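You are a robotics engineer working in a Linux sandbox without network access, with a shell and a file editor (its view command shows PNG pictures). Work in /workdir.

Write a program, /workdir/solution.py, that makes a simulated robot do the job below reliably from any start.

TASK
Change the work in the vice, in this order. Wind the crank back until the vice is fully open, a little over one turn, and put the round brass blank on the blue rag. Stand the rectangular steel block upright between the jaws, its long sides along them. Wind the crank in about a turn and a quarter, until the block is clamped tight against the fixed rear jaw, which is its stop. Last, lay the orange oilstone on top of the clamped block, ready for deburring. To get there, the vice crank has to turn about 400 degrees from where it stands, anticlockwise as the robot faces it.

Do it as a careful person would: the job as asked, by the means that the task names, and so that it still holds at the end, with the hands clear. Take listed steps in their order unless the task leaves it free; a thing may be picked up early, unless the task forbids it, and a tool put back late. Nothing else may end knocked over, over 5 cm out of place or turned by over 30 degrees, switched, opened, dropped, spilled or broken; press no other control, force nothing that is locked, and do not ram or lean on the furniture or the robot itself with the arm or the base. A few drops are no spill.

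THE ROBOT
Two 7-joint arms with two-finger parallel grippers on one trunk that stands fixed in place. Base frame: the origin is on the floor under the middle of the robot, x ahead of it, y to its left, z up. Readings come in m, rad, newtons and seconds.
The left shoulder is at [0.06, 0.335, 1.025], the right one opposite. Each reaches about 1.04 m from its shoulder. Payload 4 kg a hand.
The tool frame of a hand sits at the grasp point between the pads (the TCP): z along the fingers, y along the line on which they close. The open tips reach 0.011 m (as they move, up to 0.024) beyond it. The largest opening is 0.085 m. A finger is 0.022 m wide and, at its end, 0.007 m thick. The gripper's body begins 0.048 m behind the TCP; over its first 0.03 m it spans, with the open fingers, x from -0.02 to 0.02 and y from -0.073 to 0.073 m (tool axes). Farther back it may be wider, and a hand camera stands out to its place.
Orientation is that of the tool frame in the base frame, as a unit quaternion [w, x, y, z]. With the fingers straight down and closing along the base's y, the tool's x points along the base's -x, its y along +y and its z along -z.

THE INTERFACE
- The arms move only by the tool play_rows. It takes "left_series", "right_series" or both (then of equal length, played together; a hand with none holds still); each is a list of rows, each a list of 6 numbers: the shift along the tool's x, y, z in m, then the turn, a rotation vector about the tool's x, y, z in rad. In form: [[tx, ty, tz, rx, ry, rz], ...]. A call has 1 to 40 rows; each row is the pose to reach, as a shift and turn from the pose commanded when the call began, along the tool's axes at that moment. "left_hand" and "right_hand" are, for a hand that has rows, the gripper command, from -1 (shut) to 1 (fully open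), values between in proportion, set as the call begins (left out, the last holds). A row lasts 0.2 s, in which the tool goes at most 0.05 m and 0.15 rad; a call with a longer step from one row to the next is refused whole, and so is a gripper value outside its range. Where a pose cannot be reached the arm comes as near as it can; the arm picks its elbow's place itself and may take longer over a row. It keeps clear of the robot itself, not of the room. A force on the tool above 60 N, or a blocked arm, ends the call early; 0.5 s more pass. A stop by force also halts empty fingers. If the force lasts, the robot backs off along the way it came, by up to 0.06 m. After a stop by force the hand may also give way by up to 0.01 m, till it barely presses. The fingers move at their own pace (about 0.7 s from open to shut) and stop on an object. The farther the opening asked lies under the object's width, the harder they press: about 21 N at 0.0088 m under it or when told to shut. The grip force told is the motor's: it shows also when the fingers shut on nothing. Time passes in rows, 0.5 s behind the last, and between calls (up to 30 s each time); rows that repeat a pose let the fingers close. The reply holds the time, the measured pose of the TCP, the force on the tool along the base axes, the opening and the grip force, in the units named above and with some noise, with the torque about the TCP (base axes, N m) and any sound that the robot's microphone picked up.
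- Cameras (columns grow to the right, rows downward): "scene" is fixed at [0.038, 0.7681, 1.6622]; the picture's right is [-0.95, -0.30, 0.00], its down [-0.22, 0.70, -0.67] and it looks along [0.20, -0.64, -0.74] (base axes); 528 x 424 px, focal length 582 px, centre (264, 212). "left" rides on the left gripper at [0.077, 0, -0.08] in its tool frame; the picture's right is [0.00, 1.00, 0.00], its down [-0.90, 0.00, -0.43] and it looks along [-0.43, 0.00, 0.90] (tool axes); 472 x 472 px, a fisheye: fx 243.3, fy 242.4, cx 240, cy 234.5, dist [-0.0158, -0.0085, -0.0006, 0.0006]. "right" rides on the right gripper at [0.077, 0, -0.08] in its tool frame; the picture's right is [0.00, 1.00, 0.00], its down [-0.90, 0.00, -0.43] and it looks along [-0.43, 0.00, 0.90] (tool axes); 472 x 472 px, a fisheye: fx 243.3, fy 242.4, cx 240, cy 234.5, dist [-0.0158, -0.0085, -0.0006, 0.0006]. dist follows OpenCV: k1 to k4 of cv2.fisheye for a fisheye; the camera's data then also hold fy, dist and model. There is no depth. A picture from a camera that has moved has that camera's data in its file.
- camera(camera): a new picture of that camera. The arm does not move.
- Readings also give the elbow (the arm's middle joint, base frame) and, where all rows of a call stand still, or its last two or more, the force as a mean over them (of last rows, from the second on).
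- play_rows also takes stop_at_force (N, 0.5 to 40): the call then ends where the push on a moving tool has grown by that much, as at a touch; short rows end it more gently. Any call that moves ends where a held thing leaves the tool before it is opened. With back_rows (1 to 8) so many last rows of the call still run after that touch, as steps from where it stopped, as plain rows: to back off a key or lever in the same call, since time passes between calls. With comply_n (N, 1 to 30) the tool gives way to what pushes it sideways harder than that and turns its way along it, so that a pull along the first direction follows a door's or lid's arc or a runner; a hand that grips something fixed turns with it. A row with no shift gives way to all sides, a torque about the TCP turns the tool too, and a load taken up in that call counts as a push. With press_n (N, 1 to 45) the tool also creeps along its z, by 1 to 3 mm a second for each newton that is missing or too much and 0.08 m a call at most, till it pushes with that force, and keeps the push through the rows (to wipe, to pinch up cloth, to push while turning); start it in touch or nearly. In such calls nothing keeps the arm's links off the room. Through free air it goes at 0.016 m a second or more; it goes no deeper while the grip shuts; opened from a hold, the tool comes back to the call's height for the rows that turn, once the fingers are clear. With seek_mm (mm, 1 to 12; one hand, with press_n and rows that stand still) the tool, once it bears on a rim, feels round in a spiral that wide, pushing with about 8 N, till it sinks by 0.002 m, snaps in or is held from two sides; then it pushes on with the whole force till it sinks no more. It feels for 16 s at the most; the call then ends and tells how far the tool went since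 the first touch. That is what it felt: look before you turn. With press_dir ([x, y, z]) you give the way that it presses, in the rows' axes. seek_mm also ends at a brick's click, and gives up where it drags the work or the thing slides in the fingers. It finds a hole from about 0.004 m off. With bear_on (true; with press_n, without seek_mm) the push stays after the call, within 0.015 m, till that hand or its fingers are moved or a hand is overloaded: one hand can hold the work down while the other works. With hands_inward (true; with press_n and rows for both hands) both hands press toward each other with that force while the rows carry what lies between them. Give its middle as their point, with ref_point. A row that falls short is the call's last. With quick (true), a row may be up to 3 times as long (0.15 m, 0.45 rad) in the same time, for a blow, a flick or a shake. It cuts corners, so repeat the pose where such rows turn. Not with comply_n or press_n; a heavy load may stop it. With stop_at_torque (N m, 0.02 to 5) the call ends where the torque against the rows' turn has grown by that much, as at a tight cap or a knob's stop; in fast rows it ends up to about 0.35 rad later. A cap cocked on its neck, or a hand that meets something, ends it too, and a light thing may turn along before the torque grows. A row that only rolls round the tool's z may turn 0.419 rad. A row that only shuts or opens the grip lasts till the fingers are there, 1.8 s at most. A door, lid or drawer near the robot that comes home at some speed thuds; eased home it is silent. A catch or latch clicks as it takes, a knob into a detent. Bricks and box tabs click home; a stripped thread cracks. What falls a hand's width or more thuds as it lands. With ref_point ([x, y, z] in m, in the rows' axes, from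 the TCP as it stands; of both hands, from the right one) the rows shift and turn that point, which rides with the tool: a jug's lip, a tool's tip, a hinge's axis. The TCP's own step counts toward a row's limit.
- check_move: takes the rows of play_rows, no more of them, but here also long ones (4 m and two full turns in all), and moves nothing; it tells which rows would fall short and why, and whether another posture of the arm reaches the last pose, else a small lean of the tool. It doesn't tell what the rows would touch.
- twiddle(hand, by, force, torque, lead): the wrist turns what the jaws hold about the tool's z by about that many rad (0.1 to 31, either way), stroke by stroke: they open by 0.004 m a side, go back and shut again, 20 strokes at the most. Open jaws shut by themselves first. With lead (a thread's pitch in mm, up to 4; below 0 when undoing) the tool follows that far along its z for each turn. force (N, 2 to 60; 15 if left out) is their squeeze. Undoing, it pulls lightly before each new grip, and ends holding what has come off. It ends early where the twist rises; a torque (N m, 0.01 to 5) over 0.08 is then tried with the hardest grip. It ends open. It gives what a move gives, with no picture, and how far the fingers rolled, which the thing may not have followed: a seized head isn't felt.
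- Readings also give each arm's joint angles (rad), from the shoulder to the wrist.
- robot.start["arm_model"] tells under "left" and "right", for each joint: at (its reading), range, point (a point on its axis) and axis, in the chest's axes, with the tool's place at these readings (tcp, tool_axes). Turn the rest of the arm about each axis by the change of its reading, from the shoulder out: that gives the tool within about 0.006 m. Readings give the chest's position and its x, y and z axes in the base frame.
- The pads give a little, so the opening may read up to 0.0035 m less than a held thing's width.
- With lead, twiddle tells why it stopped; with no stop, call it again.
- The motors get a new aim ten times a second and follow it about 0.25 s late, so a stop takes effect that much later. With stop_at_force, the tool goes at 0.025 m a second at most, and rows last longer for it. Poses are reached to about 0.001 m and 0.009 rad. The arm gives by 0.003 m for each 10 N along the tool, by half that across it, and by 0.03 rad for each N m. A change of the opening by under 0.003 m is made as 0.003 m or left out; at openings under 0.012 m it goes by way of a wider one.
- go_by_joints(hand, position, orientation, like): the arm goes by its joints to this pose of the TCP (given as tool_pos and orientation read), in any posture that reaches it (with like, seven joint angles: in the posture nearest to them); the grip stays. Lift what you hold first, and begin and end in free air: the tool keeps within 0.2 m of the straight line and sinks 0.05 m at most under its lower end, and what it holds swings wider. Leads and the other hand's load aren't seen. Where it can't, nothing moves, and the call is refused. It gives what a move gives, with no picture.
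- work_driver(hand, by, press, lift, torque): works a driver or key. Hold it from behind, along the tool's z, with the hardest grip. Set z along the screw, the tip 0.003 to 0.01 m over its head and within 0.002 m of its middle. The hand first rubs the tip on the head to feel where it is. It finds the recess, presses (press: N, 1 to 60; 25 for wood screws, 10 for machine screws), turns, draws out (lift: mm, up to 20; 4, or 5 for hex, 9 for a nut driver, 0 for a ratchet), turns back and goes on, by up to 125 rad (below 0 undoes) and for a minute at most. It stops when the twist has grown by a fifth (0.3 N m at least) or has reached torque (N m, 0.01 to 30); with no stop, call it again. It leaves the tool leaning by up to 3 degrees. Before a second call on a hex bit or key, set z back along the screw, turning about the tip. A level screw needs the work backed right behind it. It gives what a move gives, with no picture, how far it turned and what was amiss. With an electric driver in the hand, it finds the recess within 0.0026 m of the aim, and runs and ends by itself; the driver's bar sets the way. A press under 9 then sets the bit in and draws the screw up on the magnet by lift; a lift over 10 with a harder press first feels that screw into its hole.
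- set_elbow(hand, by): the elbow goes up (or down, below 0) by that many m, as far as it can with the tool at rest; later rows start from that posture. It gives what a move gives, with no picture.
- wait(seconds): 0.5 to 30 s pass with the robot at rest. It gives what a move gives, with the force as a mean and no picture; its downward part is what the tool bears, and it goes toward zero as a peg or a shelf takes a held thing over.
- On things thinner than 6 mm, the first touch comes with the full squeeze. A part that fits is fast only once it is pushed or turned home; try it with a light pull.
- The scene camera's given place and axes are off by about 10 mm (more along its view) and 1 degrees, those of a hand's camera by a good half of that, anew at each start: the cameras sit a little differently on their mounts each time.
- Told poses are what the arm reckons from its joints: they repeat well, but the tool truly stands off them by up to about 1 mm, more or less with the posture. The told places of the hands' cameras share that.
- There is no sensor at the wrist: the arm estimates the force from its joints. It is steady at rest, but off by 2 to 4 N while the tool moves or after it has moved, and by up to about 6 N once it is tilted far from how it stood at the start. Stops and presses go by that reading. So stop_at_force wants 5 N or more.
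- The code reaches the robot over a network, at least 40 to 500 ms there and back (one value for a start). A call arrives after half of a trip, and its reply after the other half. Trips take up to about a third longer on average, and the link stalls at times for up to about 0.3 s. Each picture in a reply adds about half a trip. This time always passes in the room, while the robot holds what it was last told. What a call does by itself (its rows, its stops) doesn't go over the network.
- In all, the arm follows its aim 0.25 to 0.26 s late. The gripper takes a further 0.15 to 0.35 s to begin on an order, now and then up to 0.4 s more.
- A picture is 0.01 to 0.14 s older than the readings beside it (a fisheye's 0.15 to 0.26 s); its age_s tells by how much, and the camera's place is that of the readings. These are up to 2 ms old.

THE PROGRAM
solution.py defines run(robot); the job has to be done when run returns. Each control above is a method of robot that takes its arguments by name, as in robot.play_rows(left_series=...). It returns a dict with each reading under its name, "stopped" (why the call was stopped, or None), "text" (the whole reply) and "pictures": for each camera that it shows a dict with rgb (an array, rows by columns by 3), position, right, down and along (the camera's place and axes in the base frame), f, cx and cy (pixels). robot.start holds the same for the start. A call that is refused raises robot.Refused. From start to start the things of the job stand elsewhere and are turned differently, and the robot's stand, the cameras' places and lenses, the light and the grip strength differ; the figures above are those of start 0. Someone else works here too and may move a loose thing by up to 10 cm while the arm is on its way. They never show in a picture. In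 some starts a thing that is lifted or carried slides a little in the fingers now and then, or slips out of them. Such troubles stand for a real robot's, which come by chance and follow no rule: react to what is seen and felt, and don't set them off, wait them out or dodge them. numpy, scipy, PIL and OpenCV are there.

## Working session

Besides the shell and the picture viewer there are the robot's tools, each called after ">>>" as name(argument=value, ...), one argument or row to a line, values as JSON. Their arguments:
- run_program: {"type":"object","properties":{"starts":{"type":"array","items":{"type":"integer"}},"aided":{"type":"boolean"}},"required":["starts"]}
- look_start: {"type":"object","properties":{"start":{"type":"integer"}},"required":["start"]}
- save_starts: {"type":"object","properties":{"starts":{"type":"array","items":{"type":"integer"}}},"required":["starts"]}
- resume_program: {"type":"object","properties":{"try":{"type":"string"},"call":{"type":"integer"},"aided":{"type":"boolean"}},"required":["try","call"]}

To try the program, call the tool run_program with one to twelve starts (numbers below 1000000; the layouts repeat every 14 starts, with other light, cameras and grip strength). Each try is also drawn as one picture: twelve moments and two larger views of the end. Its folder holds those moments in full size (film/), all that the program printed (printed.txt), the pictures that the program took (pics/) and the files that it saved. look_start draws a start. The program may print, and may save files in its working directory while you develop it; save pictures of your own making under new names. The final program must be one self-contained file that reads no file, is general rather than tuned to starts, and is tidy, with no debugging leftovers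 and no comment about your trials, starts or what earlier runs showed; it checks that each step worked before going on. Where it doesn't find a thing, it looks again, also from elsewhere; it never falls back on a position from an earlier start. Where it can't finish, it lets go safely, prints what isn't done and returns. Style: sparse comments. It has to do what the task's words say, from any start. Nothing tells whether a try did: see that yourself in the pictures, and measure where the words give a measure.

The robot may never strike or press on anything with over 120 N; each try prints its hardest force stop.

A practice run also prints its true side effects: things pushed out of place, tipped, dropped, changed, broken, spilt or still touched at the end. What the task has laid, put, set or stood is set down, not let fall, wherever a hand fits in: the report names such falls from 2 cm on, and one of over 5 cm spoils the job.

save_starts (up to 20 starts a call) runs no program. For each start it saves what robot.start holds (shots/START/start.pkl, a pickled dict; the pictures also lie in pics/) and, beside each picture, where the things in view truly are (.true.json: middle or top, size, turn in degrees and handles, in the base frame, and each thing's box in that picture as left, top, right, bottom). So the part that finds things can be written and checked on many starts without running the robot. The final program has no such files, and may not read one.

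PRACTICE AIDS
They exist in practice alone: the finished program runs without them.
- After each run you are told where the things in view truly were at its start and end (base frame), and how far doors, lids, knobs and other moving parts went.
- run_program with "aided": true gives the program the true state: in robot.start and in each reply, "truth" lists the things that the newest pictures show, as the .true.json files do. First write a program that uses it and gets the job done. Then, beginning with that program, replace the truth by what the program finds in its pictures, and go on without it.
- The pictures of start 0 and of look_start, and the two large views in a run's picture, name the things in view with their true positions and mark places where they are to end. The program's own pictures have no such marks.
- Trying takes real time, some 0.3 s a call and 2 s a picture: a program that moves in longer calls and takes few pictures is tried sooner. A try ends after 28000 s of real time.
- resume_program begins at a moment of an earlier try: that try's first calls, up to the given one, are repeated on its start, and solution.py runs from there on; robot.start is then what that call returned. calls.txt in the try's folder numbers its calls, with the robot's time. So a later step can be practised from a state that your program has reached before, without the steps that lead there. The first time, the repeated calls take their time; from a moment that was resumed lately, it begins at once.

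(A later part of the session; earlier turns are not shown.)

```bash
cd /workdir && cat src/c_vision.py
```

```text
Match = namedtuple("Match", "view points pixels normals weights")
Sighting = namedtuple("Sighting", "merit thing edges tint")

SHAPES = {"blank": Solid(np.eye(4), BLANK, 1), "block": Solid(np.eye(4), BLOCK),
          "stone": Solid(np.eye(4), STONE), "tin": Solid(np.eye(4), TIN, 2)}
POSTURES = {"blank": (np.eye(4), turn(x=np.pi / 2)), "block": (np.eye(4), turn(x=np.pi / 2), turn(y=np.pi / 2)),
            "stone": (np.eye(4), turn(x=np.pi / 2)), "tin": (np.eye(4),)}
CELL = 0.005
CHANCE = 0.35

# How far a fit may shift a frame along its axes and turn it about them.
MOUNT_GIVE = np.array([0.006, 0.006, 0.008, 0.01, 0.01, 0.01])
FREE = np.array([0.02, 0.02, 0.02, 0.03, 0.03, 0.1])
UPRIGHT = np.array([0.02, 0.02, 0.02, 0, 0, 0.1])
STANDING = np.array([0.02, 0.02, 0, 0, 0, 0.2])
BETWEEN_PADS = np.array([0.004, 0, 0.006, 0, 0.08, 0])

# Tints as log(red / green) and log(green / blue), with their spread; all but the wood's are relative to it.
WOOD = (0.19, 0.29)
TINTS = {"blank": ((0.0, 0.30), (0.06, 0.11)), "block": ((-0.18, -0.28), (0.05, 0.07)),
         "stone": ((0.22, 0.04), (0.06, 0.10)), "tin": ((-0.24, -0.36), (0.07, 0.10)),
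         "rag": ((-0.43, -0.56), (0.08, 0.11))}
GLARE = {"block": 1.0, "blank": 0.5}


def tints(rgb):
    tint = -np.diff(np.log(cv2.GaussianBlur(rgb, (0, 0), 1.0) + 10), axis=2)
    samples, wood = tint[::3, ::3].reshape(-1, 2), np.float32(WOOD)
    for width in (0.12, 0.09, 0.06):
        near = samples[np.linalg.norm(samples - wood, axis=1) < width]
        wood = np.median(near, axis=0) if len(near) > 300 else wood
    return tint - wood


class View:
    """A picture with its camera's model, its edges and its tints."""

    def __init__(self, picture, camera, body):
        self.camera, self.mount = camera, body.mounts[camera]
        self.focal = np.array([picture["f"], picture.get("fy", picture["f"])])
        self.centre = np.array([picture["cx"], picture["cy"]]) - 0.5
        self.lens = np.r_[picture["dist"][::-1], 1] if "dist" in picture else None
        self.told = shift(*picture["position"])
        self.told[:3, :3] = Rotation.from_matrix(np.array([picture[k] for k in ("right", "down", "along")]).T).as_matrix()
        self.tool, self.gap = (body.pose(camera), body.gap(camera)) if camera in HANDS else (None, None)
        if camera in HANDS:
            self.told[:3, 3] = apply(self.tool, CAMERA_PLACE)
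        self.rgb = np.asarray(picture["rgb"], np.float32)
        self.clear, self.tint, self.maps = self.unmasked(), tints(self.rgb), {}
        level = np.log(cv2.GaussianBlur(self.rgb, (0, 0), 0.7) + 40)
        x, y = (cv2.Sobel(level, -1, *order) / 8 for order in ((1, 0), (0, 1)))
        self.slopes = np.dstack([np.mean(y * y - x * x, axis=2), np.mean(-2 * x * y, axis=2)]) * self.clear[..., None]
        size = np.linalg.norm(self.slopes, axis=2, keepdims=True)
        self.grain = cv2.GaussianBlur(self.slopes / (size + 0.03 ** 2), (0, 0), 2.0)

    @property
    def pose(self):
        return self.told @ nudge(self.mount)

    @property
    def eye(self):
        return self.pose[:3, 3]

    def bend(self, angle):
        return np.tan(np.minimum(angle, 1.5)) if self.lens is None else angle * np.polyval(self.lens, angle ** 2)

    def project(self, points):
        pose = self.pose
        local = (points - pose[:3, 3]) @ pose[:3, :3]
        radius = np.hypot(local[..., 0], local[..., 1]) + 1e-9
        scale = self.bend(np.minimum(np.arctan2(radius, local[..., 2]), 1.5)) / radius
        return local[..., :2] * scale[..., None] * self.focal + self.centre

    def ray(self, pixel):
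        offset, angles = (pixel - self.centre) / self.focal, np.linspace(0, 1.4, 300)
        angle = np.interp(np.linalg.norm(offset), self.bend(angles), angles)
        return self.pose[:3, :3] @ np.r_[unit(offset) * np.sin(angle), np.cos(angle)]

    def unmasked(self):
        """Where the picture shows the room, not the lens's rim or the camera's own hand."""
        clear = np.ones(self.rgb.shape[:2], np.uint8)
        if self.tool is not None:
            clear = cv2.circle(0 * clear, tuple(self.centre.astype(int).tolist()), 252, 1, -1)
            balls = hand_balls(round(self.gap, 3))
            balls = placed(self.tool, balls[(balls[:, 0] < 0.03) & (balls[:, 2] > -0.1)])
            for pixel, ball in zip(self.project(balls[:, :3]), balls):
                radius = self.focal[0] * (ball[3] + 0.003) / np.linalg.norm(ball[:3] - self.eye)
                cv2.circle(clear, tuple(pixel.astype(int).tolist()), int(radius), 0, -1)
        return clear.astype(np.float32)

    def read(self, image, pixels):
        shape = pixels.shape[:-1] + image.shape[2:]
        if not pixels.size:
            return np.zeros(shape)
        places = pixels.astype(np.float32).reshape(-1, pixels.shape[-2], 2)
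        return cv2.remap(image, places, None, cv2.INTER_LINEAR).reshape(shape)

    def likeness(self, name):
        if name not in self.maps:
            tint, spread = np.float32(TINTS[name])
            alike = np.exp(-0.5 * np.sum(((self.tint - tint) / spread) ** 2, axis=2))
            glare = (self.rgb.max(2) > 235) * (self.rgb.min(2) > 200) * np.float32(GLARE.get(name, 0))
            self.maps[name] = np.maximum(alike, glare) * self.clear
        return self.maps[name]

    def sees(self, points, others):
        seen = self.read(self.clear, self.project(points[:, None]))[:, 0] > 0.99
        distance = np.linalg.norm(self.eye - points, axis=1)
        seen &= (distance < 0.002 * self.focal[0]) & ((self.eye[2] - points[:, 2] > 0.4 * distance) | (distance < 0.15))
        for solid in others:
            seen[seen] = ~solid.hides(self.eye, points[seen])
        return seen

    def outline(self, parts, others=()):
        """The parts' edges that nothing hides: points, and their direction in the picture."""
        eye, points, along = self.eye, [], []
        for part in parts:
            at, way = part.edges(eye)
            hidden = np.zeros(len(at), bool)
            for solid in list(parts) + list(others):
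                if solid is not part:
                    hidden |= solid.hides(eye, at)
            points.append(at[~hidden])
            along.append(way[~hidden])
        points, along = np.vstack(points), np.vstack(along)
        return points, unit(self.project(points + 0.001 * along) - self.project(points))

    def support(self, points, along, shifts):
        """How well the edges agree with the picture's at each of these shifts, summed over them."""
        grain = self.read(self.grain, self.project(points + shifts[:, None]))
        return np.sum(grain * doubled(along), axis=(1, 2))

    def match(self, parts, frame, others, reach):
        """Pairs the parts' edges with the picture's, up to so many pixels to either side."""
        points, along = self.outline([part.at(frame @ part.pose) for part in parts], others)
        inside = self.read(self.clear, self.project(points)) > 0.99
        points, along = points[inside], along[inside]
        pixels, normals = self.project(points), along[:, ::-1] * (1, -1)
        offsets = np.arange(-reach - 1, reach + 1.1)
        slopes = sum(self.read(self.slopes, (pixels + step * along)[:, None] + offsets[:, None] * normals[:, None])
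                     for step in (-1.5, 0, 1.5)) / 3
        strength = np.sqrt(np.maximum(np.sum(slopes * doubled(along)[:, None], axis=2), 0))
        before, here, after = strength[:, :-2], strength[:, 1:-1], strength[:, 2:]
        worth = here ** 2 / (here ** 2 + 0.025 ** 2) * (here > before) * (here >= after)
        peaks = offsets[1:-1] + (after - before) / np.maximum(4 * here - 2 * before - 2 * after, 1e-9)
        best = np.arange(len(points)), np.argmax(worth * np.exp(-0.5 * (offsets[1:-1] / reach) ** 2), axis=1)
        found = np.clip(peaks[best], -reach - 1, reach + 1)
        return Match(self, apply(inv(frame), points), pixels + found[:, None] * normals, normals, worth[best])


def doubled(along):
    return np.c_[along[:, 0] ** 2 - along[:, 1] ** 2, 2 * along[:, 0] * along[:, 1]]


def misfit(match, frame):
    return np.sum((match.view.project(apply(frame, match.points)) - match.pixels) * match.normals, axis=1)


def solve(matches, frame, give, tolerance, mounts=()):
    """The frame, moved as far as its give allows, that lays the matched edges on each other; fits the mounts too."""
    change = np.zeros(6)
    unknowns = [(change, k, give[k]) for k in np.flatnonzero(give)]
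    unknowns += [(mount, k, MOUNT_GIVE[k]) for mount in mounts for k in range(6)]
    prior = np.array([1 / spread ** 2 for _, _, spread in unknowns])
    weights = np.concatenate([match.weights for match in matches])

    def errors():
        return np.concatenate([misfit(match, frame @ nudge(change)) for match in matches])

    for _ in range(3):
        error, columns = errors(), []
        for values, k, _ in unknowns:
            values[k] += 1e-5
            columns.append((errors() - error) / 1e-5)
            values[k] -= 1e-5
        jacobian, now = np.array(columns), np.array([values[k] for values, k, _ in unknowns])
        trust = jacobian * weights / (1 + (error / tolerance) ** 2) * 0.2
        steps = np.linalg.solve(trust @ jacobian.T + np.diag(prior), -trust @ error - prior * now)
        for (values, k, _), step in zip(unknowns, steps):
            values[k] += step
    return frame @ nudge(change)


def fit(views, parts, frame, give, others=(), reaches=(6, 4, 3, 2), mounts=()):
    """Moves the frame, with the parts given in it, onto the pictures' edges."""
    for reach in reaches:
        frame = solve([view.match(parts, frame, others, reach) for view in views], frame, give, reach / 3, mounts)
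    return frame


def borne(views, parts, others=()):
    """For each point on the parts' edges, how far the pictures bear it out and how much it counts."""
    matches = [view.match(parts, np.eye(4), others, 2) for view in views]
    found = [match.weights * np.exp(-0.5 * (misfit(match, np.eye(4)) / 1.2) ** 2) for match in matches]
    spacing = [EDGE_STEP * match.view.focal[0] / np.linalg.norm(match.points - match.view.eye, axis=1) for match in matches]
    return np.concatenate(found), np.minimum(np.concatenate(spacing) / 4, 1)


def agreement(views, parts, others=()):
    found, weights = borne(views, parts, others)
    return found @ weights / (weights.sum() + 8)


def evidence(views, parts, others=()):
    found, weights = borne(views, parts, others)
    return (found - CHANCE) @ weights


def grid(*spans):
    """All offsets within so many steps, for each (step, count)."""
    return np.array(list(product(*[step * np.arange(-count, count + 1) for step, count in spans])))


def scan(views, parts, frames, shifts, others=(), name=None, count=1):
    """The best few of these frames at these shifts, by the edges and, for a named thing, by its tint."""
    scores = []
    for frame in frames:
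        solids = [part.at(frame @ part.pose) for part in parts]
        outlines = [view.outline(solids, others) for view in views]
        score = sum(view.support(*outline, shifts) for view, outline in zip(views, outlines))
        scores.append(score / (sum(len(points) for points, _ in outlines) + 10))
        if name:
            points = skin(name, solids[0]) + shifts[:, None]
            scores[-1] += 0.5 * np.mean([view.read(view.likeness(name), view.project(points)) for view in views], (0, 2))
    scores, best = np.array(scores), []
    for _ in range(count):
        k, step = np.unravel_index(scores.argmax(), scores.shape)
        best.append(shift(*shifts[step]) @ frames[k])
        turned = np.array([distance + 0.03 * angle for distance, angle in (apart(frames[k], frame) for frame in frames)])
        scores[np.hypot(turned[:, None], np.linalg.norm(shifts - shifts[step], axis=1)) < 0.0065] = -np.inf
    return best


def vice_parts(crank):
    """The vice as it looks, in its own frame."""
    frame, jaw = np.eye(4), shift(front_jaw(crank))
    return [box(frame, (-0.0925, -0.0705, 0), (0.089, 0.0705, 0.0104), rounding=0.002),
            box(frame, (-0.1045, -0.0276, 0.005), (-0.083, 0.0276, 0.0488), rounding=0.003),
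            box(jaw, (-0.0337, -0.045, 0.0466), (-0.0063, 0.045, JAW_TOP), rounding=0.003),
            box(jaw, (-0.0077, -0.045, 0.0466), (0, 0.045, JAW_TOP)),
            box(frame, (0.0305, -0.045, 0.0466), (0.0687, 0.045, JAW_TOP), rounding=0.003),
            box(frame, (0.0235, -0.045, 0.0466), (0.0306, 0.045, JAW_TOP)),
            box(frame, (-0.092, 0.0114, 0.012), (0.070, 0.040, 0.044)),
            box(frame, (-0.092, -0.040, 0.012), (0.070, -0.0114, 0.044)),
            box(shift(z=CRANK_AXIS), (-0.134, -0.0098, -0.0098), (-0.1045, 0.0098, 0.0098), 0)] + [
            box(shift(x, y), (-0.0106, -0.0106, 0.012), (0.0106, 0.0106, 0.014), 2)
            for x, y in product((-0.0726, 0.0694), (-0.0567, 0.0567))]


def tinted(views, name, points, others):
    """How much each of the points looks like the thing, and in how many of the views it shows."""
    total, count = np.zeros(len(points)), np.zeros(len(points))
    for view in views:
        seen = view.sees(points, others)
        total[seen] += view.read(view.likeness(name), view.project(points[seen, None]))[:, 0]
        count += seen
    return total / np.maximum(count, 1), count


def peaks(heat, count, radius):
    heat, found = heat.copy(), []
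    while len(found) < count and heat.max() > 0.12:
        found.append(np.unravel_index(heat.argmax(), heat.shape))
        cv2.circle(heat, (int(found[-1][1]), int(found[-1][0])), radius, 0, -1)
    return found


def skin(name, thing):
    """Points that show in the thing's own tint: the steel's sides mirror the bench, so only its top counts."""
    points = apply(thing.pose, grid(*[(side / 3, 1) for side in thing.size]))
    points = points[thing.distance(points) < -0.003]
    if name in ("block", "tin"):
        k = np.argmax(np.abs(thing.pose[2, :3]))
        up = thing.pose[:3, k] * np.sign(thing.pose[2, k])
        points += np.outer(thing.size[k] / 2 - (points - thing.pose[:3, 3]) @ up, up)
    return points


def assembled(frame, parts):
    return [part.at(frame @ part.pose) for part in parts]


def convincing(sighting):
    return sighting.merit > 6 and sighting.edges > 0.45 and sighting.tint > 0.3


class Eyes:
    """Brings the scene up to date from pictures."""

    def __init__(self, scene):
        self.scene = scene

    # The vice

    def vice(self):
        return assembled(self.scene.vice, vice_parts(self.scene.crank))

    def vice_candidates(self, view):
        """Poses of the vice round whatever is brass in the picture."""
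        parts = vice_parts(self.scene.crank)
        for row, column in peaks(cv2.GaussianBlur(view.likeness("blank") * (view.tint[..., 1] > 0.1), (0, 0), 3), 3, 40):
            points = view.eye + np.outer(np.geomspace(0.15, 1.4, 55), view.ray(np.array([column, row])))
            points = points[np.abs(points[:, 2] - 0.9) < 0.2]
            if len(points):
                middle = points[len(points) // 2]
                aside = grid((0.006, 4), (0.006, 4), (0, 0)) @ view.pose[:3, :3].T
                frames = [shift(*middle) @ turn(z=yaw) @ shift(0, -0.01, -0.07) for yaw in np.radians(np.arange(-90, 91, 6))]
                for frame in scan([view], parts, frames, (points[:, None] - middle + aside).reshape(-1, 3), count=4):
                    yield fit([view], parts, frame, UPRIGHT, reaches=(4, 3, 2, 2))

    def spot_vice(self, view):
        for frame in self.vice_candidates(view):
            solids = assembled(frame, vice_parts(self.scene.crank))
            if agreement([view], solids) > 0.55 and evidence([view], solids) > 60:
                self.scene.vice = frame
                return True
        return False

    def measure_vice(self, views):
        """Fits the vice and the cameras' mounts to close views of it; gives the hands whose cameras now fit."""
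        parts, matches, frame = vice_parts(self.scene.crank), [], self.scene.vice
        for view in views:
            view.mount[:] = 0
            span = 7 if matches else 12
            shifts = grid((0.004, span), (0.004, span), (0.008, span // 2 + 1))
            starts = scan([view], parts, [frame @ turn(z=yaw) for yaw in (-0.04, 0, 0.04)], shifts, count=3)
            fitted = [fit([view], parts, start, FREE) for start in starts]
            share, seen = best_of((agreement([view], assembled(each, parts)), each) for each in fitted)
            if share > 0.5:
                frame = frame if matches else shift(*(seen - frame)[:3, 3]) @ frame
                matches.append(view.match(parts, seen, (), 2))
        hands = [hand for hand in HANDS if sum(match.view.camera == hand for match in matches) >= 3]
        matches = [match for match in matches if match.view.camera in hands]
        if matches:
            views = [match.view for match in matches]
            mounts = list({view.camera: view.mount for view in views}.values())
            for tolerance in (10, 3, 1):
                frame = solve(matches, frame, UPRIGHT, tolerance, mounts)
            self.scene.vice = fit(views, parts, frame, UPRIGHT, reaches=(3, 2, 2), mounts=mounts)
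        return [hand for hand in hands if agreement([view for view in views if view.camera == hand], self.vice()) > 0.5]

    def read_crank(self, views):
        """Takes the crank's angle from the pictures, within half a turn of what was thought."""
        axis, others = self.scene.vice @ shift(z=CRANK_AXIS), self.vice()[:6]
        parts = crank_solids(shift(z=-CRANK_AXIS), 0)[:2]
        frames = [axis @ turn(x=angle) for angle in np.radians(np.arange(0, 360, 3))]
        start, = scan(views, parts, frames, np.zeros((1, 3)), others)
        frame = fit(views, parts, start, np.array([0, 0, 0, 0.1, 0, 0]), others, (4, 3, 2))
        if agreement(views, assembled(frame, parts), others) < 0.3:
            return False
        self.scene.crank += wrap(rotvec(inv(axis) @ frame)[0] - self.scene.crank)
        return True

    # The bench

    def screens(self, name):
        """What may stand between a camera and the thing."""
        return (self.vice()[:8] + [box(self.scene.vice, *corners) for corners in FIXTURES[:4]]
                + [thing for each, thing in self.scene.things.items() if each != name])

    def find_rag(self, views):
        """Finds the middle of as much of the rag as lies open."""
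        points = self.scene.bench() + (0, 0, RAG)
        tint, _ = tinted(views, "rag", points.reshape(-1, 3), self.screens("rag"))
        blue = cv2.medianBlur((tint > 0.25).astype(np.uint8).reshape(points.shape[:2]), 3)
        room = cv2.distanceTransform(np.pad(blue, 1), cv2.DIST_L2, 5)[1:-1, 1:-1] * CELL
        if room.max() > 0.045:
            self.scene.rag = points[np.unravel_index(cv2.GaussianBlur(room, (0, 0), 1).argmax(), room.shape)]
        return room.max() > 0.045

    def rag_around(self, pose, views):
        """How much of the bench that shows round this place is covered by the rag."""
        angles = np.radians(np.arange(0, 360, 15))
        ring = 0.045 * np.c_[np.cos(angles), np.sin(angles), 0 * angles] + (*pose[:2, 3], self.scene.vice[2, 3] + RAG)
        tint, shown = tinted(views, "rag", ring, self.screens("rag"))
        return np.mean(tint[shown > 0] > 0.15) if np.count_nonzero(shown) > 5 else 0.0

    # Loose things

    def ground(self, name):
        """The points all over the bench on which the thing would come to lie."""
        points = self.scene.bench()
        supports = vice_solids(self.scene.vice, self.scene.crank)[:5]
        for solid in supports + [thing for each, thing in self.scene.things.items() if each not in (name, "tin")]:
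            over = solid.distance(points * (1, 1, 0) + (0, 0, solid.pose[2, 3])) < 0.002
            points[over, 2] = np.maximum(points[over, 2], solid.pose[2, 3] + solid.height() / 2)
        return points

    def rate(self, name, views, thing):
        """How well the thing, at this pose, explains the pictures."""
        others, vice = self.screens(name), self.vice()
        tint, shown = tinted(views, name, skin(name, thing), others)
        tint = tint @ shown / (shown.sum() + 1)
        hiding = min(0, evidence(views, vice, [thing]) - evidence(views, vice))
        overlap = max(0, -clearance(placed(thing.pose, thing.balls()), others) - 0.003)
        usual = 1.0 if thing.pose[2, 2] > 0.9 else 0.85
        merit = (evidence(views, [thing], others) + hiding) * (0.2 + tint) * usual - 2000 * overlap
        return Sighting(merit, thing, agreement(views, [thing], others), tint)

    def settle(self, name, views, thing, give=STANDING):
        """The thing, fitted to the pictures from near this pose."""
        frame = shift(*thing.pose[:3, 3])
        shape = thing.at(inv(frame) @ thing.pose)
        return thing.at(fit(views, [shape], frame, give, self.screens(name), (4, 3, 2)) @ shape.pose)

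    def candidates(self, name, views):
        ground, others = self.ground(name), self.screens(name)
        last = [self.scene.things[name]] if name in self.scene.things else []
        yield from last
        for posture in POSTURES[name]:
            shape = SHAPES[name].at(posture)
            heat, _ = tinted(views, name, ground.reshape(-1, 3) + (0, 0, shape.height()), others)
            inner, outer = (cv2.GaussianBlur(heat.reshape(ground.shape[:2]), (0, 0), shape.size.min() * part / CELL)
                            for part in (0.3, 0.9))
            spots = [ground[cell] for cell in peaks(inner - 0.8 * outer, 5, 7)]
            if name in ("blank", "block"):
                spots += list(apply(self.scene.vice, [(0, -0.018, BED), (0, 0.018, BED)]))
            round_ = shape.axis is not None and abs(posture[2, shape.axis]) > 0.5
            for spot in spots:
                middle = shift(*spot) @ shift(z=shape.height() / 2)
                frames = [middle @ turn(z=yaw) for yaw in np.radians(np.arange(0, 1 if round_ else 180, 7.5))]
                for frame in scan(views, [shape], frames, grid((0.003, 7), (0.003, 7), (0, 0)), others, name, 3):
                    yield shape.at(frame @ posture)

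    def sight(self, name, views):
        """The thing where the pictures show it, or None."""
        sightings = [self.rate(name, views, self.settle(name, views, thing)) for thing in self.candidates(name, views)]
        best = max(sightings, key=lambda sighting: sighting.merit, default=None)
        return best.thing if best and convincing(best) else None

    def find(self, name, views):
        if name == "rag":
            return self.find_rag(views)
        thing = self.sight(name, views)
        if thing:
            self.scene.things[name] = thing
        return bool(thing)

    def gone(self, name, view):
        """Whether the picture shows the thing's place, and nothing of its tint there."""
        tint, shown = tinted([view], name, skin(name, self.scene.things[name]), self.screens(name))
        return shown.mean() > 0.3 and tint @ shown < 0.35 * shown.sum()

    def unmoved(self, name, view):
        before, now = self.scene.things[name], self.sight(name, [view])
        if now is None:
            return not self.gone(name, view)
        self.scene.things[name] = now if stray(before, now) > 0.013 else before
        return self.scene.things[name] is before

    def review(self, names, view):
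        """Follows those of the things that have left their places."""
        for name in names:
            if name in self.scene.things and self.gone(name, view):
                thing = self.sight(name, [view])
                if thing and apart(thing.pose, self.scene.things[name].pose)[0] < 0.12:
                    self.scene.things[name] = thing

    def in_hand(self, name, view, held):
        """The held thing in the tool's frame, as it now sits between the pads."""
        pitches, give = np.radians(np.arange(-20, 21, 4)), BETWEEN_PADS
        if held.axis is not None:
            pitches, give = [0], give * (1, 1, 1, 0, 0, 0)
        level, down = np.cross(view.tool[:3, 1], (0, 0, 1)), np.array([0, 0, -1])
        shifts = (grid((0.002, 2), (0.002, 4)) + (0, 0.004)) @ np.array([level, down])
        starts = scan([view], [held], [view.tool @ turn(y=pitch) for pitch in pitches], shifts, name=name, count=3)
        frames = [fit([view], [held], start, give, reaches=(5, 3, 2)) for start in [view.tool] + starts]
        share, frame = best_of((agreement([view], assembled(frame, [held])) - 15 * abs((frame - view.tool)[:3, 3] @ level),
                                frame) for frame in frames)
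        return held.at(inv(view.tool) @ frame @ held.pose) if share > 0.57 else held
```

```bash
cd /workdir && cat src/d_planning.py; cat dev/log.py; cat dev/build.py; ls dev runs
```

```text
class Scene:
    """What is known of the bench."""

    def __init__(self):
        self.vice = None
        self.crank = TURN_TO_OPEN
        self.things = {}
        self.rag = None

    def furniture(self):
        return [box(self.vice, *corners) for corners in (BENCH,) + FIXTURES] + vice_solids(self.vice, self.crank)

    def solids(self, without=()):
        loose = [thing for name, thing in self.things.items() if name not in without]
        return self.furniture() + loose + ([] if "crank" in without else crank_solids(self.vice, self.crank))

    def bench(self):
        """A grid of points all over the bench's top."""
        (near, right, _), (far, left, _) = BENCH
        x, y = np.meshgrid(np.arange(near, far, CELL), np.arange(right, left, CELL), indexing="ij")
        return apply(self.vice, np.dstack([x, y, 0 * x]))

    def clutter(self):
        """The layer over the bench in which something may lie unseen."""
        return box(self.vice, BENCH[0], BENCH[1][:2] + (BLOCK[2],))

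    def crank_grip(self, angle, roll, pitch):
        """The tool holding the crank's handle from above, rolled about it and pitched along it."""
        handle = self.vice @ shift(CRANK_GRIP, 0, CRANK_AXIS) @ turn(x=angle) @ shift(z=CRANK_RADIUS)
        return handle @ turn(x=roll - angle) @ turn(y=pitch) @ DOWN @ shift(z=-CRANK_DEPTH)

    def follow_crank(self, tool):
        """Takes the crank's angle from the tool that holds its handle."""
        _, y, z = apply(inv(self.vice) @ tool, (0, 0, CRANK_DEPTH))
        self.crank += wrap(np.arctan2(-y, z - CRANK_AXIS) - self.crank)


HOVER, RETREAT, RELEASE = 0.09, 0.07, 0.014
CRANK_HOVER, CRANK_DEPTH = 0.06, 0.007

Stroke = namedtuple("Stroke", "cost roll pitch turn")
Grip = namedtuple("Grip", "cost width opening pose held")
Transfer = namedtuple("Transfer", "hand grip way place")


def grips(thing):
    """Ways to hold the thing, the best first."""
    top = shift(*thing.pose[:3, 3]) @ shift(z=thing.height() / 2)
    level = [k for k in range(3) if abs(thing.pose[2, k]) < 0.55]
    choices = []
    for k, flip, pitch, roll, depth, aside, play in product(
            level, (0, np.pi), np.radians(np.arange(-60, 61, 10)), (0, -0.15, 0.15, -0.3, 0.3),
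            (0.032, 0.021, 0.018, 0.016, 0.013), (0, -0.13, 0.13, -0.26, 0.26), (0.024, 0.012)):
        if thing.size[k] < WIDEST - 0.012 and depth < thing.height():
            cost = (1.6 * (thing.size[k] > 0.06) + 1.0 * (thing.axis not in (None, k)) + 1.2 * abs(pitch) ** 0.7
                    + 2 * max(0, abs(pitch) - 0.6) + 6 * abs(roll) + 15000 * max(0, 0.024 - depth) ** 2
                    + 3 * abs(aside) + 30 * (0.024 - play))
            choices.append((cost, k, flip, pitch, roll, depth, aside, play))
    for cost, k, flip, pitch, roll, depth, aside, play in sorted(choices):
        width, length = thing.size[k], thing.size[level].sum() - thing.size[k]
        across = turn(z=np.arctan2(thing.pose[1, k], thing.pose[0, k]) - np.pi / 2 + flip)
        pads = top @ across @ shift(aside * length, 0, 0.011 - depth) @ turn(y=pitch)
        tool = DOWN @ shift(z=0.011 - fingertip(width))
        yield Grip(cost, width, min(width + play, WIDEST), pads @ turn(x=roll) @ tool,
                   thing.at(inv(pads @ tool) @ thing.pose))


def within(solids, point, distance):
    return [solid for solid in solids if solid.distance(point) < distance]


def cramp(room, wanted=0.008):
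    return np.inf if room < 0.0005 else max(0, 1 - room / wanted) ** 2 * 2


def strain(arm, postures):
    """A cost for postures near a joint's end, or with the upper arm upright or the wrist straight."""
    postures = np.array(postures)
    margin = np.minimum(postures - arm.low, arm.high - postures).min()
    return 2 * max(0, 0.1 - margin) + 3 * max(0, 0.15 - postures[:, 1].min()) + 4 * max(0, 0.45 - postures[:, 5].min())


def carry(grip, place, delay, solids):
    """A way from the grip to just over the place that keeps low, and turns only after that part of it."""
    load = np.vstack([hand_balls(grip.width), placed(grip.held.pose, grip.held.balls())])
    turning = shift(*delay * (place - grip.pose)[:3, 3]) @ grip.pose
    flat = [grip.pose] + (line(grip.pose, turning, 0.02) if delay else []) + line(turning, place, 0.02)
    balls, rises = np.array([placed(pose, load) for pose in flat]), np.arange(0.02, 0.16, 0.012)
    near = [solid for solid in solids if solid.distance(balls[..., :3]).min() < 0.2]
    index = np.arange(len(flat))
    wanted = np.minimum(0.005 + 0.003 * np.minimum(index, index[::-1]), 0.015)
    needed = np.full(len(flat), np.inf)
    for rise in rises:
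        left = np.flatnonzero(np.isinf(needed))
        if len(left):
            free = left[clearance(balls[left] + (0, 0, rise, 0), near) > wanted[left]]
            needed[free] = [flat[k][2, 3] + rise + 0.008 for k in free]
    if np.isinf(needed).any():
        return None
    heights = np.max(needed - 0.015 * np.maximum(np.abs(index - index[:, None]) - 1, 0), axis=1)
    raised = [shift(z=height - pose[2, 3]) @ pose for pose, height in zip(flat, heights)]
    if np.any(clearance(np.array([placed(pose, load) for pose in raised]), near) < 0.7 * wanted):
        return None
    return line(grip.pose, raised[0], 0.015) + raised[1:]


class Planner:
    def __init__(self, body, scene):
        self.body, self.scene = body, scene
        self.rest = {hand: self.parking(hand) for hand in HANDS}

    def solids(self, hand, without=()):
        """What the hand has to keep clear of once the other one is parked."""
        parked = self.body.arms[other(hand)].posture(self.rest[other(hand)])
        return self.scene.solids(without) + self.body.solids(hand, parked)

    def route(self, hand, goal):
        """Postures through which the arm gets to the goal by its joints, drawn up where it needs room."""
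        arm, gap = self.body.arms[hand], self.body.gap(hand)
        solids = self.scene.solids() + [self.scene.clutter()] + self.body.solids(hand, self.body.joints(other(hand)))
        start, end = self.body.joints(hand), arm.posture(goal)
        shoulder = np.eye(7)[1]
        most, best = -0.018, None
        for first, second in sorted(product((0, 0.1, 0.2, 0.35, 0.5), repeat=2), key=sum):
            stops = [start] + [posture - by * shoulder for posture, by in ((start, first), (end, second)) if by] + [end]
            path = np.vstack([np.linspace(a, b, 2 + int(np.abs(b - a)[:6].max() / 0.04 + abs(b - a)[6] / 0.2))
                              for a, b in zip(stops, stops[1:])])
            balls = np.array([arm.balls(posture, gap) for posture in path])
            room = clearance(balls, solids)
            gone = np.r_[0, np.cumsum(np.linalg.norm(np.diff(balls, axis=0), axis=-1).max(1))]
            wanted = np.minimum(room[0] + 0.3 * gone, room[-1] + 0.3 * (gone[-1] - gone))
            spare = np.min(room - np.minimum(wanted - 0.004, 0.035))
            if spare > most:
                most, best = spare, stops
            if spare >= 0:
                break
        if best is None:
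            raise Trouble(f"the {hand} arm has no free way")
        return best

    def parking(self, hand):
        arm, solids = self.body.arms[hand], self.scene.furniture()
        choices = []
        for bearing in np.sign(arm.shoulder[1]) * np.radians(np.arange(0, 91, 15)):
            pose = shift(*arm.shoulder) @ turn(z=bearing) @ shift(0.27, 0, 0.2) @ turn(z=np.pi) @ DOWN
            posture = arm.posture(pose)
            room = clearance(arm.balls(posture, WIDEST), solids)
            away = np.linalg.norm((pose - self.scene.vice)[:2, 3])
            choices.append((3 * min(room, 0.12) + min(away, 0.6) - 0.01 * abs(bearing), pose))
        return best_of(choices)[1]

    def viewpoint(self, hand, target, distance, unlike=()):
        """A pose from which the hand's camera sees the target well, unlike the given poses."""
        arm, solids, now = self.body.arms[hand], self.solids(hand), self.body.joints(hand)
        sights = [(0, 0)] + list(product((0.3, 0.55), np.radians(np.arange(0, 360, 45))))
        choices = []
        for (lean, side), yaw in product(sights, np.radians(np.arange(0, 360, 30))):
            sight = shift(*target) @ turn(z=side) @ turn(y=lean) @ turn(z=yaw - side) @ DOWN @ shift(z=-distance)
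            pose = sight @ turn(y=0.15) @ shift(*-CAMERA_PLACE)
            posture = arm.posture(pose)
            if posture is not None:
                novelty = min([np.linalg.norm(sight[:3, 3] - apply(seen, CAMERA_PLACE)) / distance
                               + 0.3 * min(apart(pose, seen)[1], 1.6) for seen in unlike], default=0)
                cost = lean + 0.08 * np.abs(posture - now).sum() + strain(arm, [posture]) - 4 * novelty
                choices.append((cost, pose, posture))
        for _, pose, posture in sorted(choices, key=lambda choice: choice[0]):
            ray = np.linspace(apply(pose, CAMERA_PLACE), target, 12)[:-3]
            if (clearance(arm.balls(posture, WIDEST), solids + [self.scene.clutter()]) > 0.04
                    and clearance(np.c_[ray, np.zeros(len(ray))], solids) > 0.01):
                return pose
        return None

    def stroke(self, hand, angle, sense, near=None, from_above=False):
        """The best stroke of the crank from this angle, in a posture near the given one."""
        arm, handle = self.body.arms[hand], self.scene.crank_grip(angle, 0, 0)[:3, 3]
        solids = within(self.solids(hand, ["crank"]), handle, 0.4)
        best = Stroke(np.inf, 0, 0, 0)
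        for pitch, roll in product((-0.08, 0.05, 0.2), np.radians(np.arange(-40, 41, 5))):
            worst, last = abs(pitch + 0.08), near
            if from_above and arm.posture(self.scene.crank_grip(angle, roll, pitch) @ shift(z=-CRANK_HOVER)) is None:
                continue
            for by in sense * np.radians(np.arange(0, 51, 10)):
                posture = arm.posture(self.scene.crank_grip(angle + by, roll + by, pitch))
                if posture is None or abs(roll + by) > 0.7 or (last is not None and abs(posture - last)[6] > 1.5):
                    break
                room = clearance(arm.balls(posture, CRANK_OPENING), solids + crank_solids(self.scene.vice, angle + by)[1:])
                worst, last = max(worst, abs(pitch + 0.08) + strain(arm, [posture]) + cramp(room, 0.016)), posture
                if worst - 1.75 > best.cost:
                    break
                if by:
                    best = min(best, Stroke(worst - 2 * abs(by) + 0.4 * abs(roll + by / 2), roll, pitch, by))
        return best

    def crank_hand(self):
        costs = [max(self.stroke(hand, angle, 1).cost for angle in np.radians(np.arange(0, 360, 45))) for hand in HANDS]
        if not np.isfinite(min(costs)):
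            raise Trouble("neither hand can turn the crank")
        return HANDS[np.argmin(costs)]

    def transfer(self, hands, name, goals):
        """The best way to bring the thing to one of the goals, which come as (cost, pose)."""
        thing = self.scene.things[name]
        solids = {hand: self.solids(hand, [name]) for hand in hands}
        close = within(self.scene.solids([name]), thing.pose[:3, 3], 0.13)
        least, best = np.inf, None
        for grip in grips(thing):
            if grip.cost + 0.5 > least:
                break
            fingers = np.vstack([hand_balls(grip.width), hand_balls(grip.opening)])
            if grip.cost + 0.5 + cramp(clearance(placed(grip.pose, fingers), close), 0.007) >= least:
                continue
            approach = [grip.pose @ shift(z=-back) for back in (HOVER, 0.06, 0.03, 0.015, 0)]
            for rank, hand in enumerate(hands):
                arm = self.body.arms[hand]
                over = arm.posture(approach[0])
                if over is None:
                    continue
                room = clearance(np.array([placed(pose, fingers) for pose in approach]), solids[hand])
                cost = (grip.cost + 0.3 * rank + 0.03 * np.abs(over - self.body.joints(hand)).sum()
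                        + cramp(room.min(), 0.007)
                        + cramp(min(room[0], clearance(arm.link_balls(over), solids[hand])) - 0.008, 0.02))
                postures = cost + 0.2 < least and arm.track(over, approach)
                for extra, goal in goals if postures else ():
                    place = goal @ inv(grip.held.pose)
                    more, way = self.delivery(arm, postures, grip, place, solids[hand], least - cost - extra)
                    if cost + extra + more < least:
                        least, best = cost + extra + more, Transfer(hand, grip, way, place)
        return best

    def onward(self, hand, name, grip, goals):
        """The best way on to one of the goals for a thing that is already in the hand."""
        arm, solids, grip = self.body.arms[hand], self.solids(hand, [name]), grip._replace(pose=self.body.aim[hand])
        least, best = np.inf, None
        for extra, goal in goals:
            place = goal @ inv(grip.held.pose)
            cost, way = self.delivery(arm, [self.body.joints(hand)], grip, place, solids, least - extra)
            if cost + extra < least:
                least, best = cost + extra, Transfer(hand, grip, way, place)
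        return best

    def admits(self, hand, name, width, place, rise):
        """Whether the hand can get from where it is down to the place, let go there and draw back."""
        poses = [rise @ place, place, place @ shift(z=-RETREAT)]
        balls = np.array([placed(pose, hand_balls(width + RELEASE)) for pose in poses])
        return (self.body.arms[hand].track(self.body.joints(hand), poses)
                and clearance(balls, self.solids(hand, [name])).min() > -0.002)

    def delivery(self, arm, postures, grip, place, solids, budget):
        """What it costs to carry the held thing on to the place, and the way there."""
        there = arm.posture(place) if place[2, 2] < -0.45 else None
        if there is None:
            return np.inf, None
        cost = 0.05 * np.abs(there - postures[-1]).sum() + strain(arm, postures + [there])
        retreat = [place @ shift(z=-back) for back in (0, 0.02, 0.045, RETREAT)]
        if cost < budget:
            fingers = np.vstack([hand_balls(grip.width), hand_balls(grip.width + RELEASE)])
            cost += cramp(clearance(np.array([placed(pose, fingers) for pose in retreat]), solids).min(), 0.003)
        for delay in (0, 0.4) if cost < budget and arm.track(there, retreat) else ():
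            way = carry(grip, place, delay, solids)
            track = way and arm.track(postures[-1], way + retreat)
            if track:
                room = clearance(np.array([arm.link_balls(posture) for posture in track]), solids).min()
                if room > 0.012:
                    climb = max(pose[2, 3] for pose in way) - max(grip.pose[2, 3], place[2, 3])
                    return cost + cramp(room - 0.008, 0.02) + strain(arm, track) + 8 * max(0, climb - 0.07), way
        return np.inf, None


# ---------------------------------------------------------------- dev: logging
import pickle
import time
import traceback
TRUE = globals().get("TRUE", {})
LONG = {"blank": "short brass blank", "block": "milled steel block", "stone": "oilstone", "tin": "scrap tin"}
LOG = open("log.txt", "w")
SHOTS = [0]


def note(*words):
    print(*words, file=LOG, flush=True)


def absorb(reply):
    for t in reply.get("truth") or []:
        old = TRUE.get(t["name"])
        if old and "centre" in t and "moves" not in t and "offcut" not in t["name"] and np.linalg.norm(np.subtract(old["centre"], t["centre"])) > 0.003:
            note("   truth:", t["name"], old["centre"], old.get("yaw"), "->", t["centre"], t.get("yaw"), t.get("tilt"))
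        TRUE[t["name"]] = t


_call, _init, _view = Body.call, Body.__init__, View.__init__


def call(self, control, **arguments):
    self.count += 1
    reply = _call(self, control, **arguments)
    absorb(reply)
    hand = arguments.get("hand") or next((h for h in HANDS if h + "_series" in arguments), None)
    brief = {k.replace("_series", ""): (len(v) if k.endswith("series") else round(v, 2) if isinstance(v, float) else v) for k, v in arguments.items() if k not in ("like", "position", "orientation")}
    extra = [l for l in reply["text"].split("\n") if l and not l.startswith(("left_", "right_", "chest", "clock", "truth", "left joints", "right joints", "stopped"))] if control != "camera" else ""
    note(self.count, self.state["clock"], control.replace("play_rows", ""), brief, *(("p", self.state[hand + "_tool_pos"], "F", self.state[hand + "_wrist_force"], "gap", self.gap(hand), self.state[hand + "_grip_force"]) if hand else ()),
         "crank %s" % TRUE.get("vice crank", {}).get("now") if TRUE else "", (reply["stopped"] or "")[:70], str(extra)[:200] if extra else "")
    return reply


def init(self, robot):
    self.count = 0
    absorb(robot.start)
    _init(self, robot)


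def view(self, picture, camera, body):
    _view(self, picture, camera, body)
    stack = [f.name for f in traceback.extract_stack() if f.name not in ("view", "picture", "wrapped", "<listcomp>", "<genexpr>", "<module>", "run", "look", "look_at")]
    pickle.dump(dict(pic=picture, cam=camera, tool=self.tool, gap=self.gap, truth=dict(TRUE), tag=stack[-4:], call=body.count, mounts=body.mounts, scene={**vars(JOB[0].scene), "things": {n: t.pose for n, t in JOB[0].scene.things.items()}}), open("shot%03d.pkl" % SHOTS[0], "wb"))
    note("   shot", SHOTS[0], camera, stack[-3:])
    SHOTS[0] += 1


JOB, _job = [], Job.__init__


def job(self, robot):
    JOB.append(self)
    _job(self, robot)


Body.call, Body.__init__, View.__init__, Job.__init__ = call, init, view, job


def told(scene, name, thing):
    local = inv(scene.vice) @ thing.pose
    out = "%s yaw %.0f zz %.2f" % ((local[:3, 3] * 1e3).round().astype(int).tolist(), np.degrees(heading(local)), local[2, 2])
    t = TRUE.get(LONG[name])
    if t:
        out += " ERR %s %.1f" % (((thing.pose[:3, 3] - t["centre"]) @ scene.vice[:3, :3] * 1e3).round(1).tolist(), np.degrees(wrap(heading(thing.pose) - np.radians(t["yaw"]), np.pi)))
    return out


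def trace(cls, names):
    for name in [n for n in names if hasattr(cls, n)]:
        def wrapped(self, *a, _f=getattr(cls, name), _n=name, **k):
            t = time.process_time()
            label = [x if isinstance(x, (str, int)) else round(x, 2) for x in a if isinstance(x, (str, int, float))]
            if cls is Job:
                note(">", _n, *label)
            try:
                out = _f(self, *a, **k)
            except Trouble as e:
                note("!", _n, e)
                raise
            except Exception:
                note("!!", traceback.format_exc(limit=-4))
                raise
            t = "%.1fs" % (time.process_time() - t)
            if _n in ("transfer", "onward"):
                note("   plan", *(out and (out.hand, out.grip.width, "open", round(out.grip.opening, 3), "tilt", np.round(np.degrees(np.arccos([-out.grip.pose[2, 2] * .99999, -out.place[2, 2] * .99999]))),
                     "dz", round(out.grip.pose[2, 3] - self.scene.things[a[1]].pose[2, 3], 4), "way", len(out.way), "cost %.2f" % out.grip.cost) or (None,)), t)
            elif _n == "stroke":
                note("   angle %.1f" % np.degrees(self.scene.crank), "tool z", (self.body.pose(a[0])[:3, 2] @ self.scene.vice[:3, :3]).round(2))
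            elif _n == "sight":
                rated = out and hasattr(self, "rate") and self.rate(a[0], a[1], out)
                note("   sight", a[0], len(a[1]), out and told(self.scene, a[0], out), rated and "m %.0f e %.2f t %.2f" % (rated.merit, rated.edges, rated.tint), t)
            elif _n == "in_hand":
                note("   in_hand", "kept" if out is a[2] else "%s pitch %.1f" % (((out.pose - a[2].pose)[:3, 3] * 1e3).round(1).tolist(), np.degrees(rotvec(out.pose @ inv(a[2].pose))[1])), told(self.scene, a[0], out.at(a[1].tool @ out.pose)), t)
            elif _n in ("spot_vice", "measure_vice") and cls is Eyes:
                j = TRUE.get("vice jaws")
                e = inv(shift(j["top"][0], j["top"][1], 0.86) @ turn(z=np.radians(j["yaw"] + 90))) @ self.scene.vice if j and out else None
                note("  ", _n, out, out and self.scene.vice[:3, 3].round(4), "" if e is None else "ERR %s %.2f" % ((e[:3, 3] * 1e3).round(1).tolist(), np.degrees(heading(e))), t)
            elif _n == "read_crank" and cls is Eyes:
                note("   read_crank", out, "%.1f" % np.degrees(self.scene.crank), t)
            elif _n == "find_rag":
                note("   find_rag", out, out and self.scene.rag.round(3), TRUE.get("blue rag", {}).get("centre"), t)
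            elif _n in ("crank_hand", "rag_around", "unmoved", "lower", "admits", "in_place"):
                note("  ", _n, bool(out) if _n == "admits" else out, t)
            elif cls is not Job and float(t[:-1]) > 1.5:
                note("   slow", _n, t)
            return out
        setattr(cls, name, wrapped)


trace(Job, ("survey", "search", "read_crank", "locate", "wind", "stroke", "clamp", "hover", "take", "convey", "set_down", "lower", "put_back", "let_go", "bring", "check", "in_place"))
trace(Planner, ("transfer", "onward", "admits", "crank_hand", "route", "viewpoint"))
trace(Eyes, ("spot_vice", "measure_vice", "read_crank", "find_rag", "rag_around", "sight", "in_hand", "unmoved"))
import sys, glob
parts = sorted(glob.glob('/workdir/src/*.py')) + ['/workdir/dev/%s.py' % a for a in sys.argv[1:] if not a.endswith('.py')]
out = next((a for a in sys.argv[1:] if a.endswith('.py')), '/workdir/solution.py')
open(out, 'w').write(''.join(open(p).read() for p in parts))
dev:
aided.py
all_left.png
all_right.png
all_scene.png
ba0.py
ba1.py
base.py
brief.sh
build.py
data.py
ed.py
ex1.py
ex2.py
ex3.py
ex4.py
ex5.py
ex6.py
geo.py
kin0.py
log.py
mock.py
mounts.pkl
r_find.py
s.png
sheet.py
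stats.py
sweep.py
t_col.py
t_conf.py
t_crank.py
t_dim.py
t_eyes.py
t_find.py
t_kin.py
t_self.py
t_spot.py
t_vice.py
t_why.py
tri.py
truth.py
v_find.py

runs:
002_start4
003_start4
004_start4
005_start4
006_start3
007_start2
007_start7
008_start2
009_start11
009_start7
010_start2
010_start7
011_start14
011_start15
011_start17
011_start18
011_start19
011_start20
011_start22
011_start23
011_start24
011_start25
011_start26
011_start27
013_start14
013_start21
014_start15
014_start16
014_start17
014_start18
014_start19
014_start20
014_start22
014_start23
014_start24
014_start25
014_start26
014_start27
```

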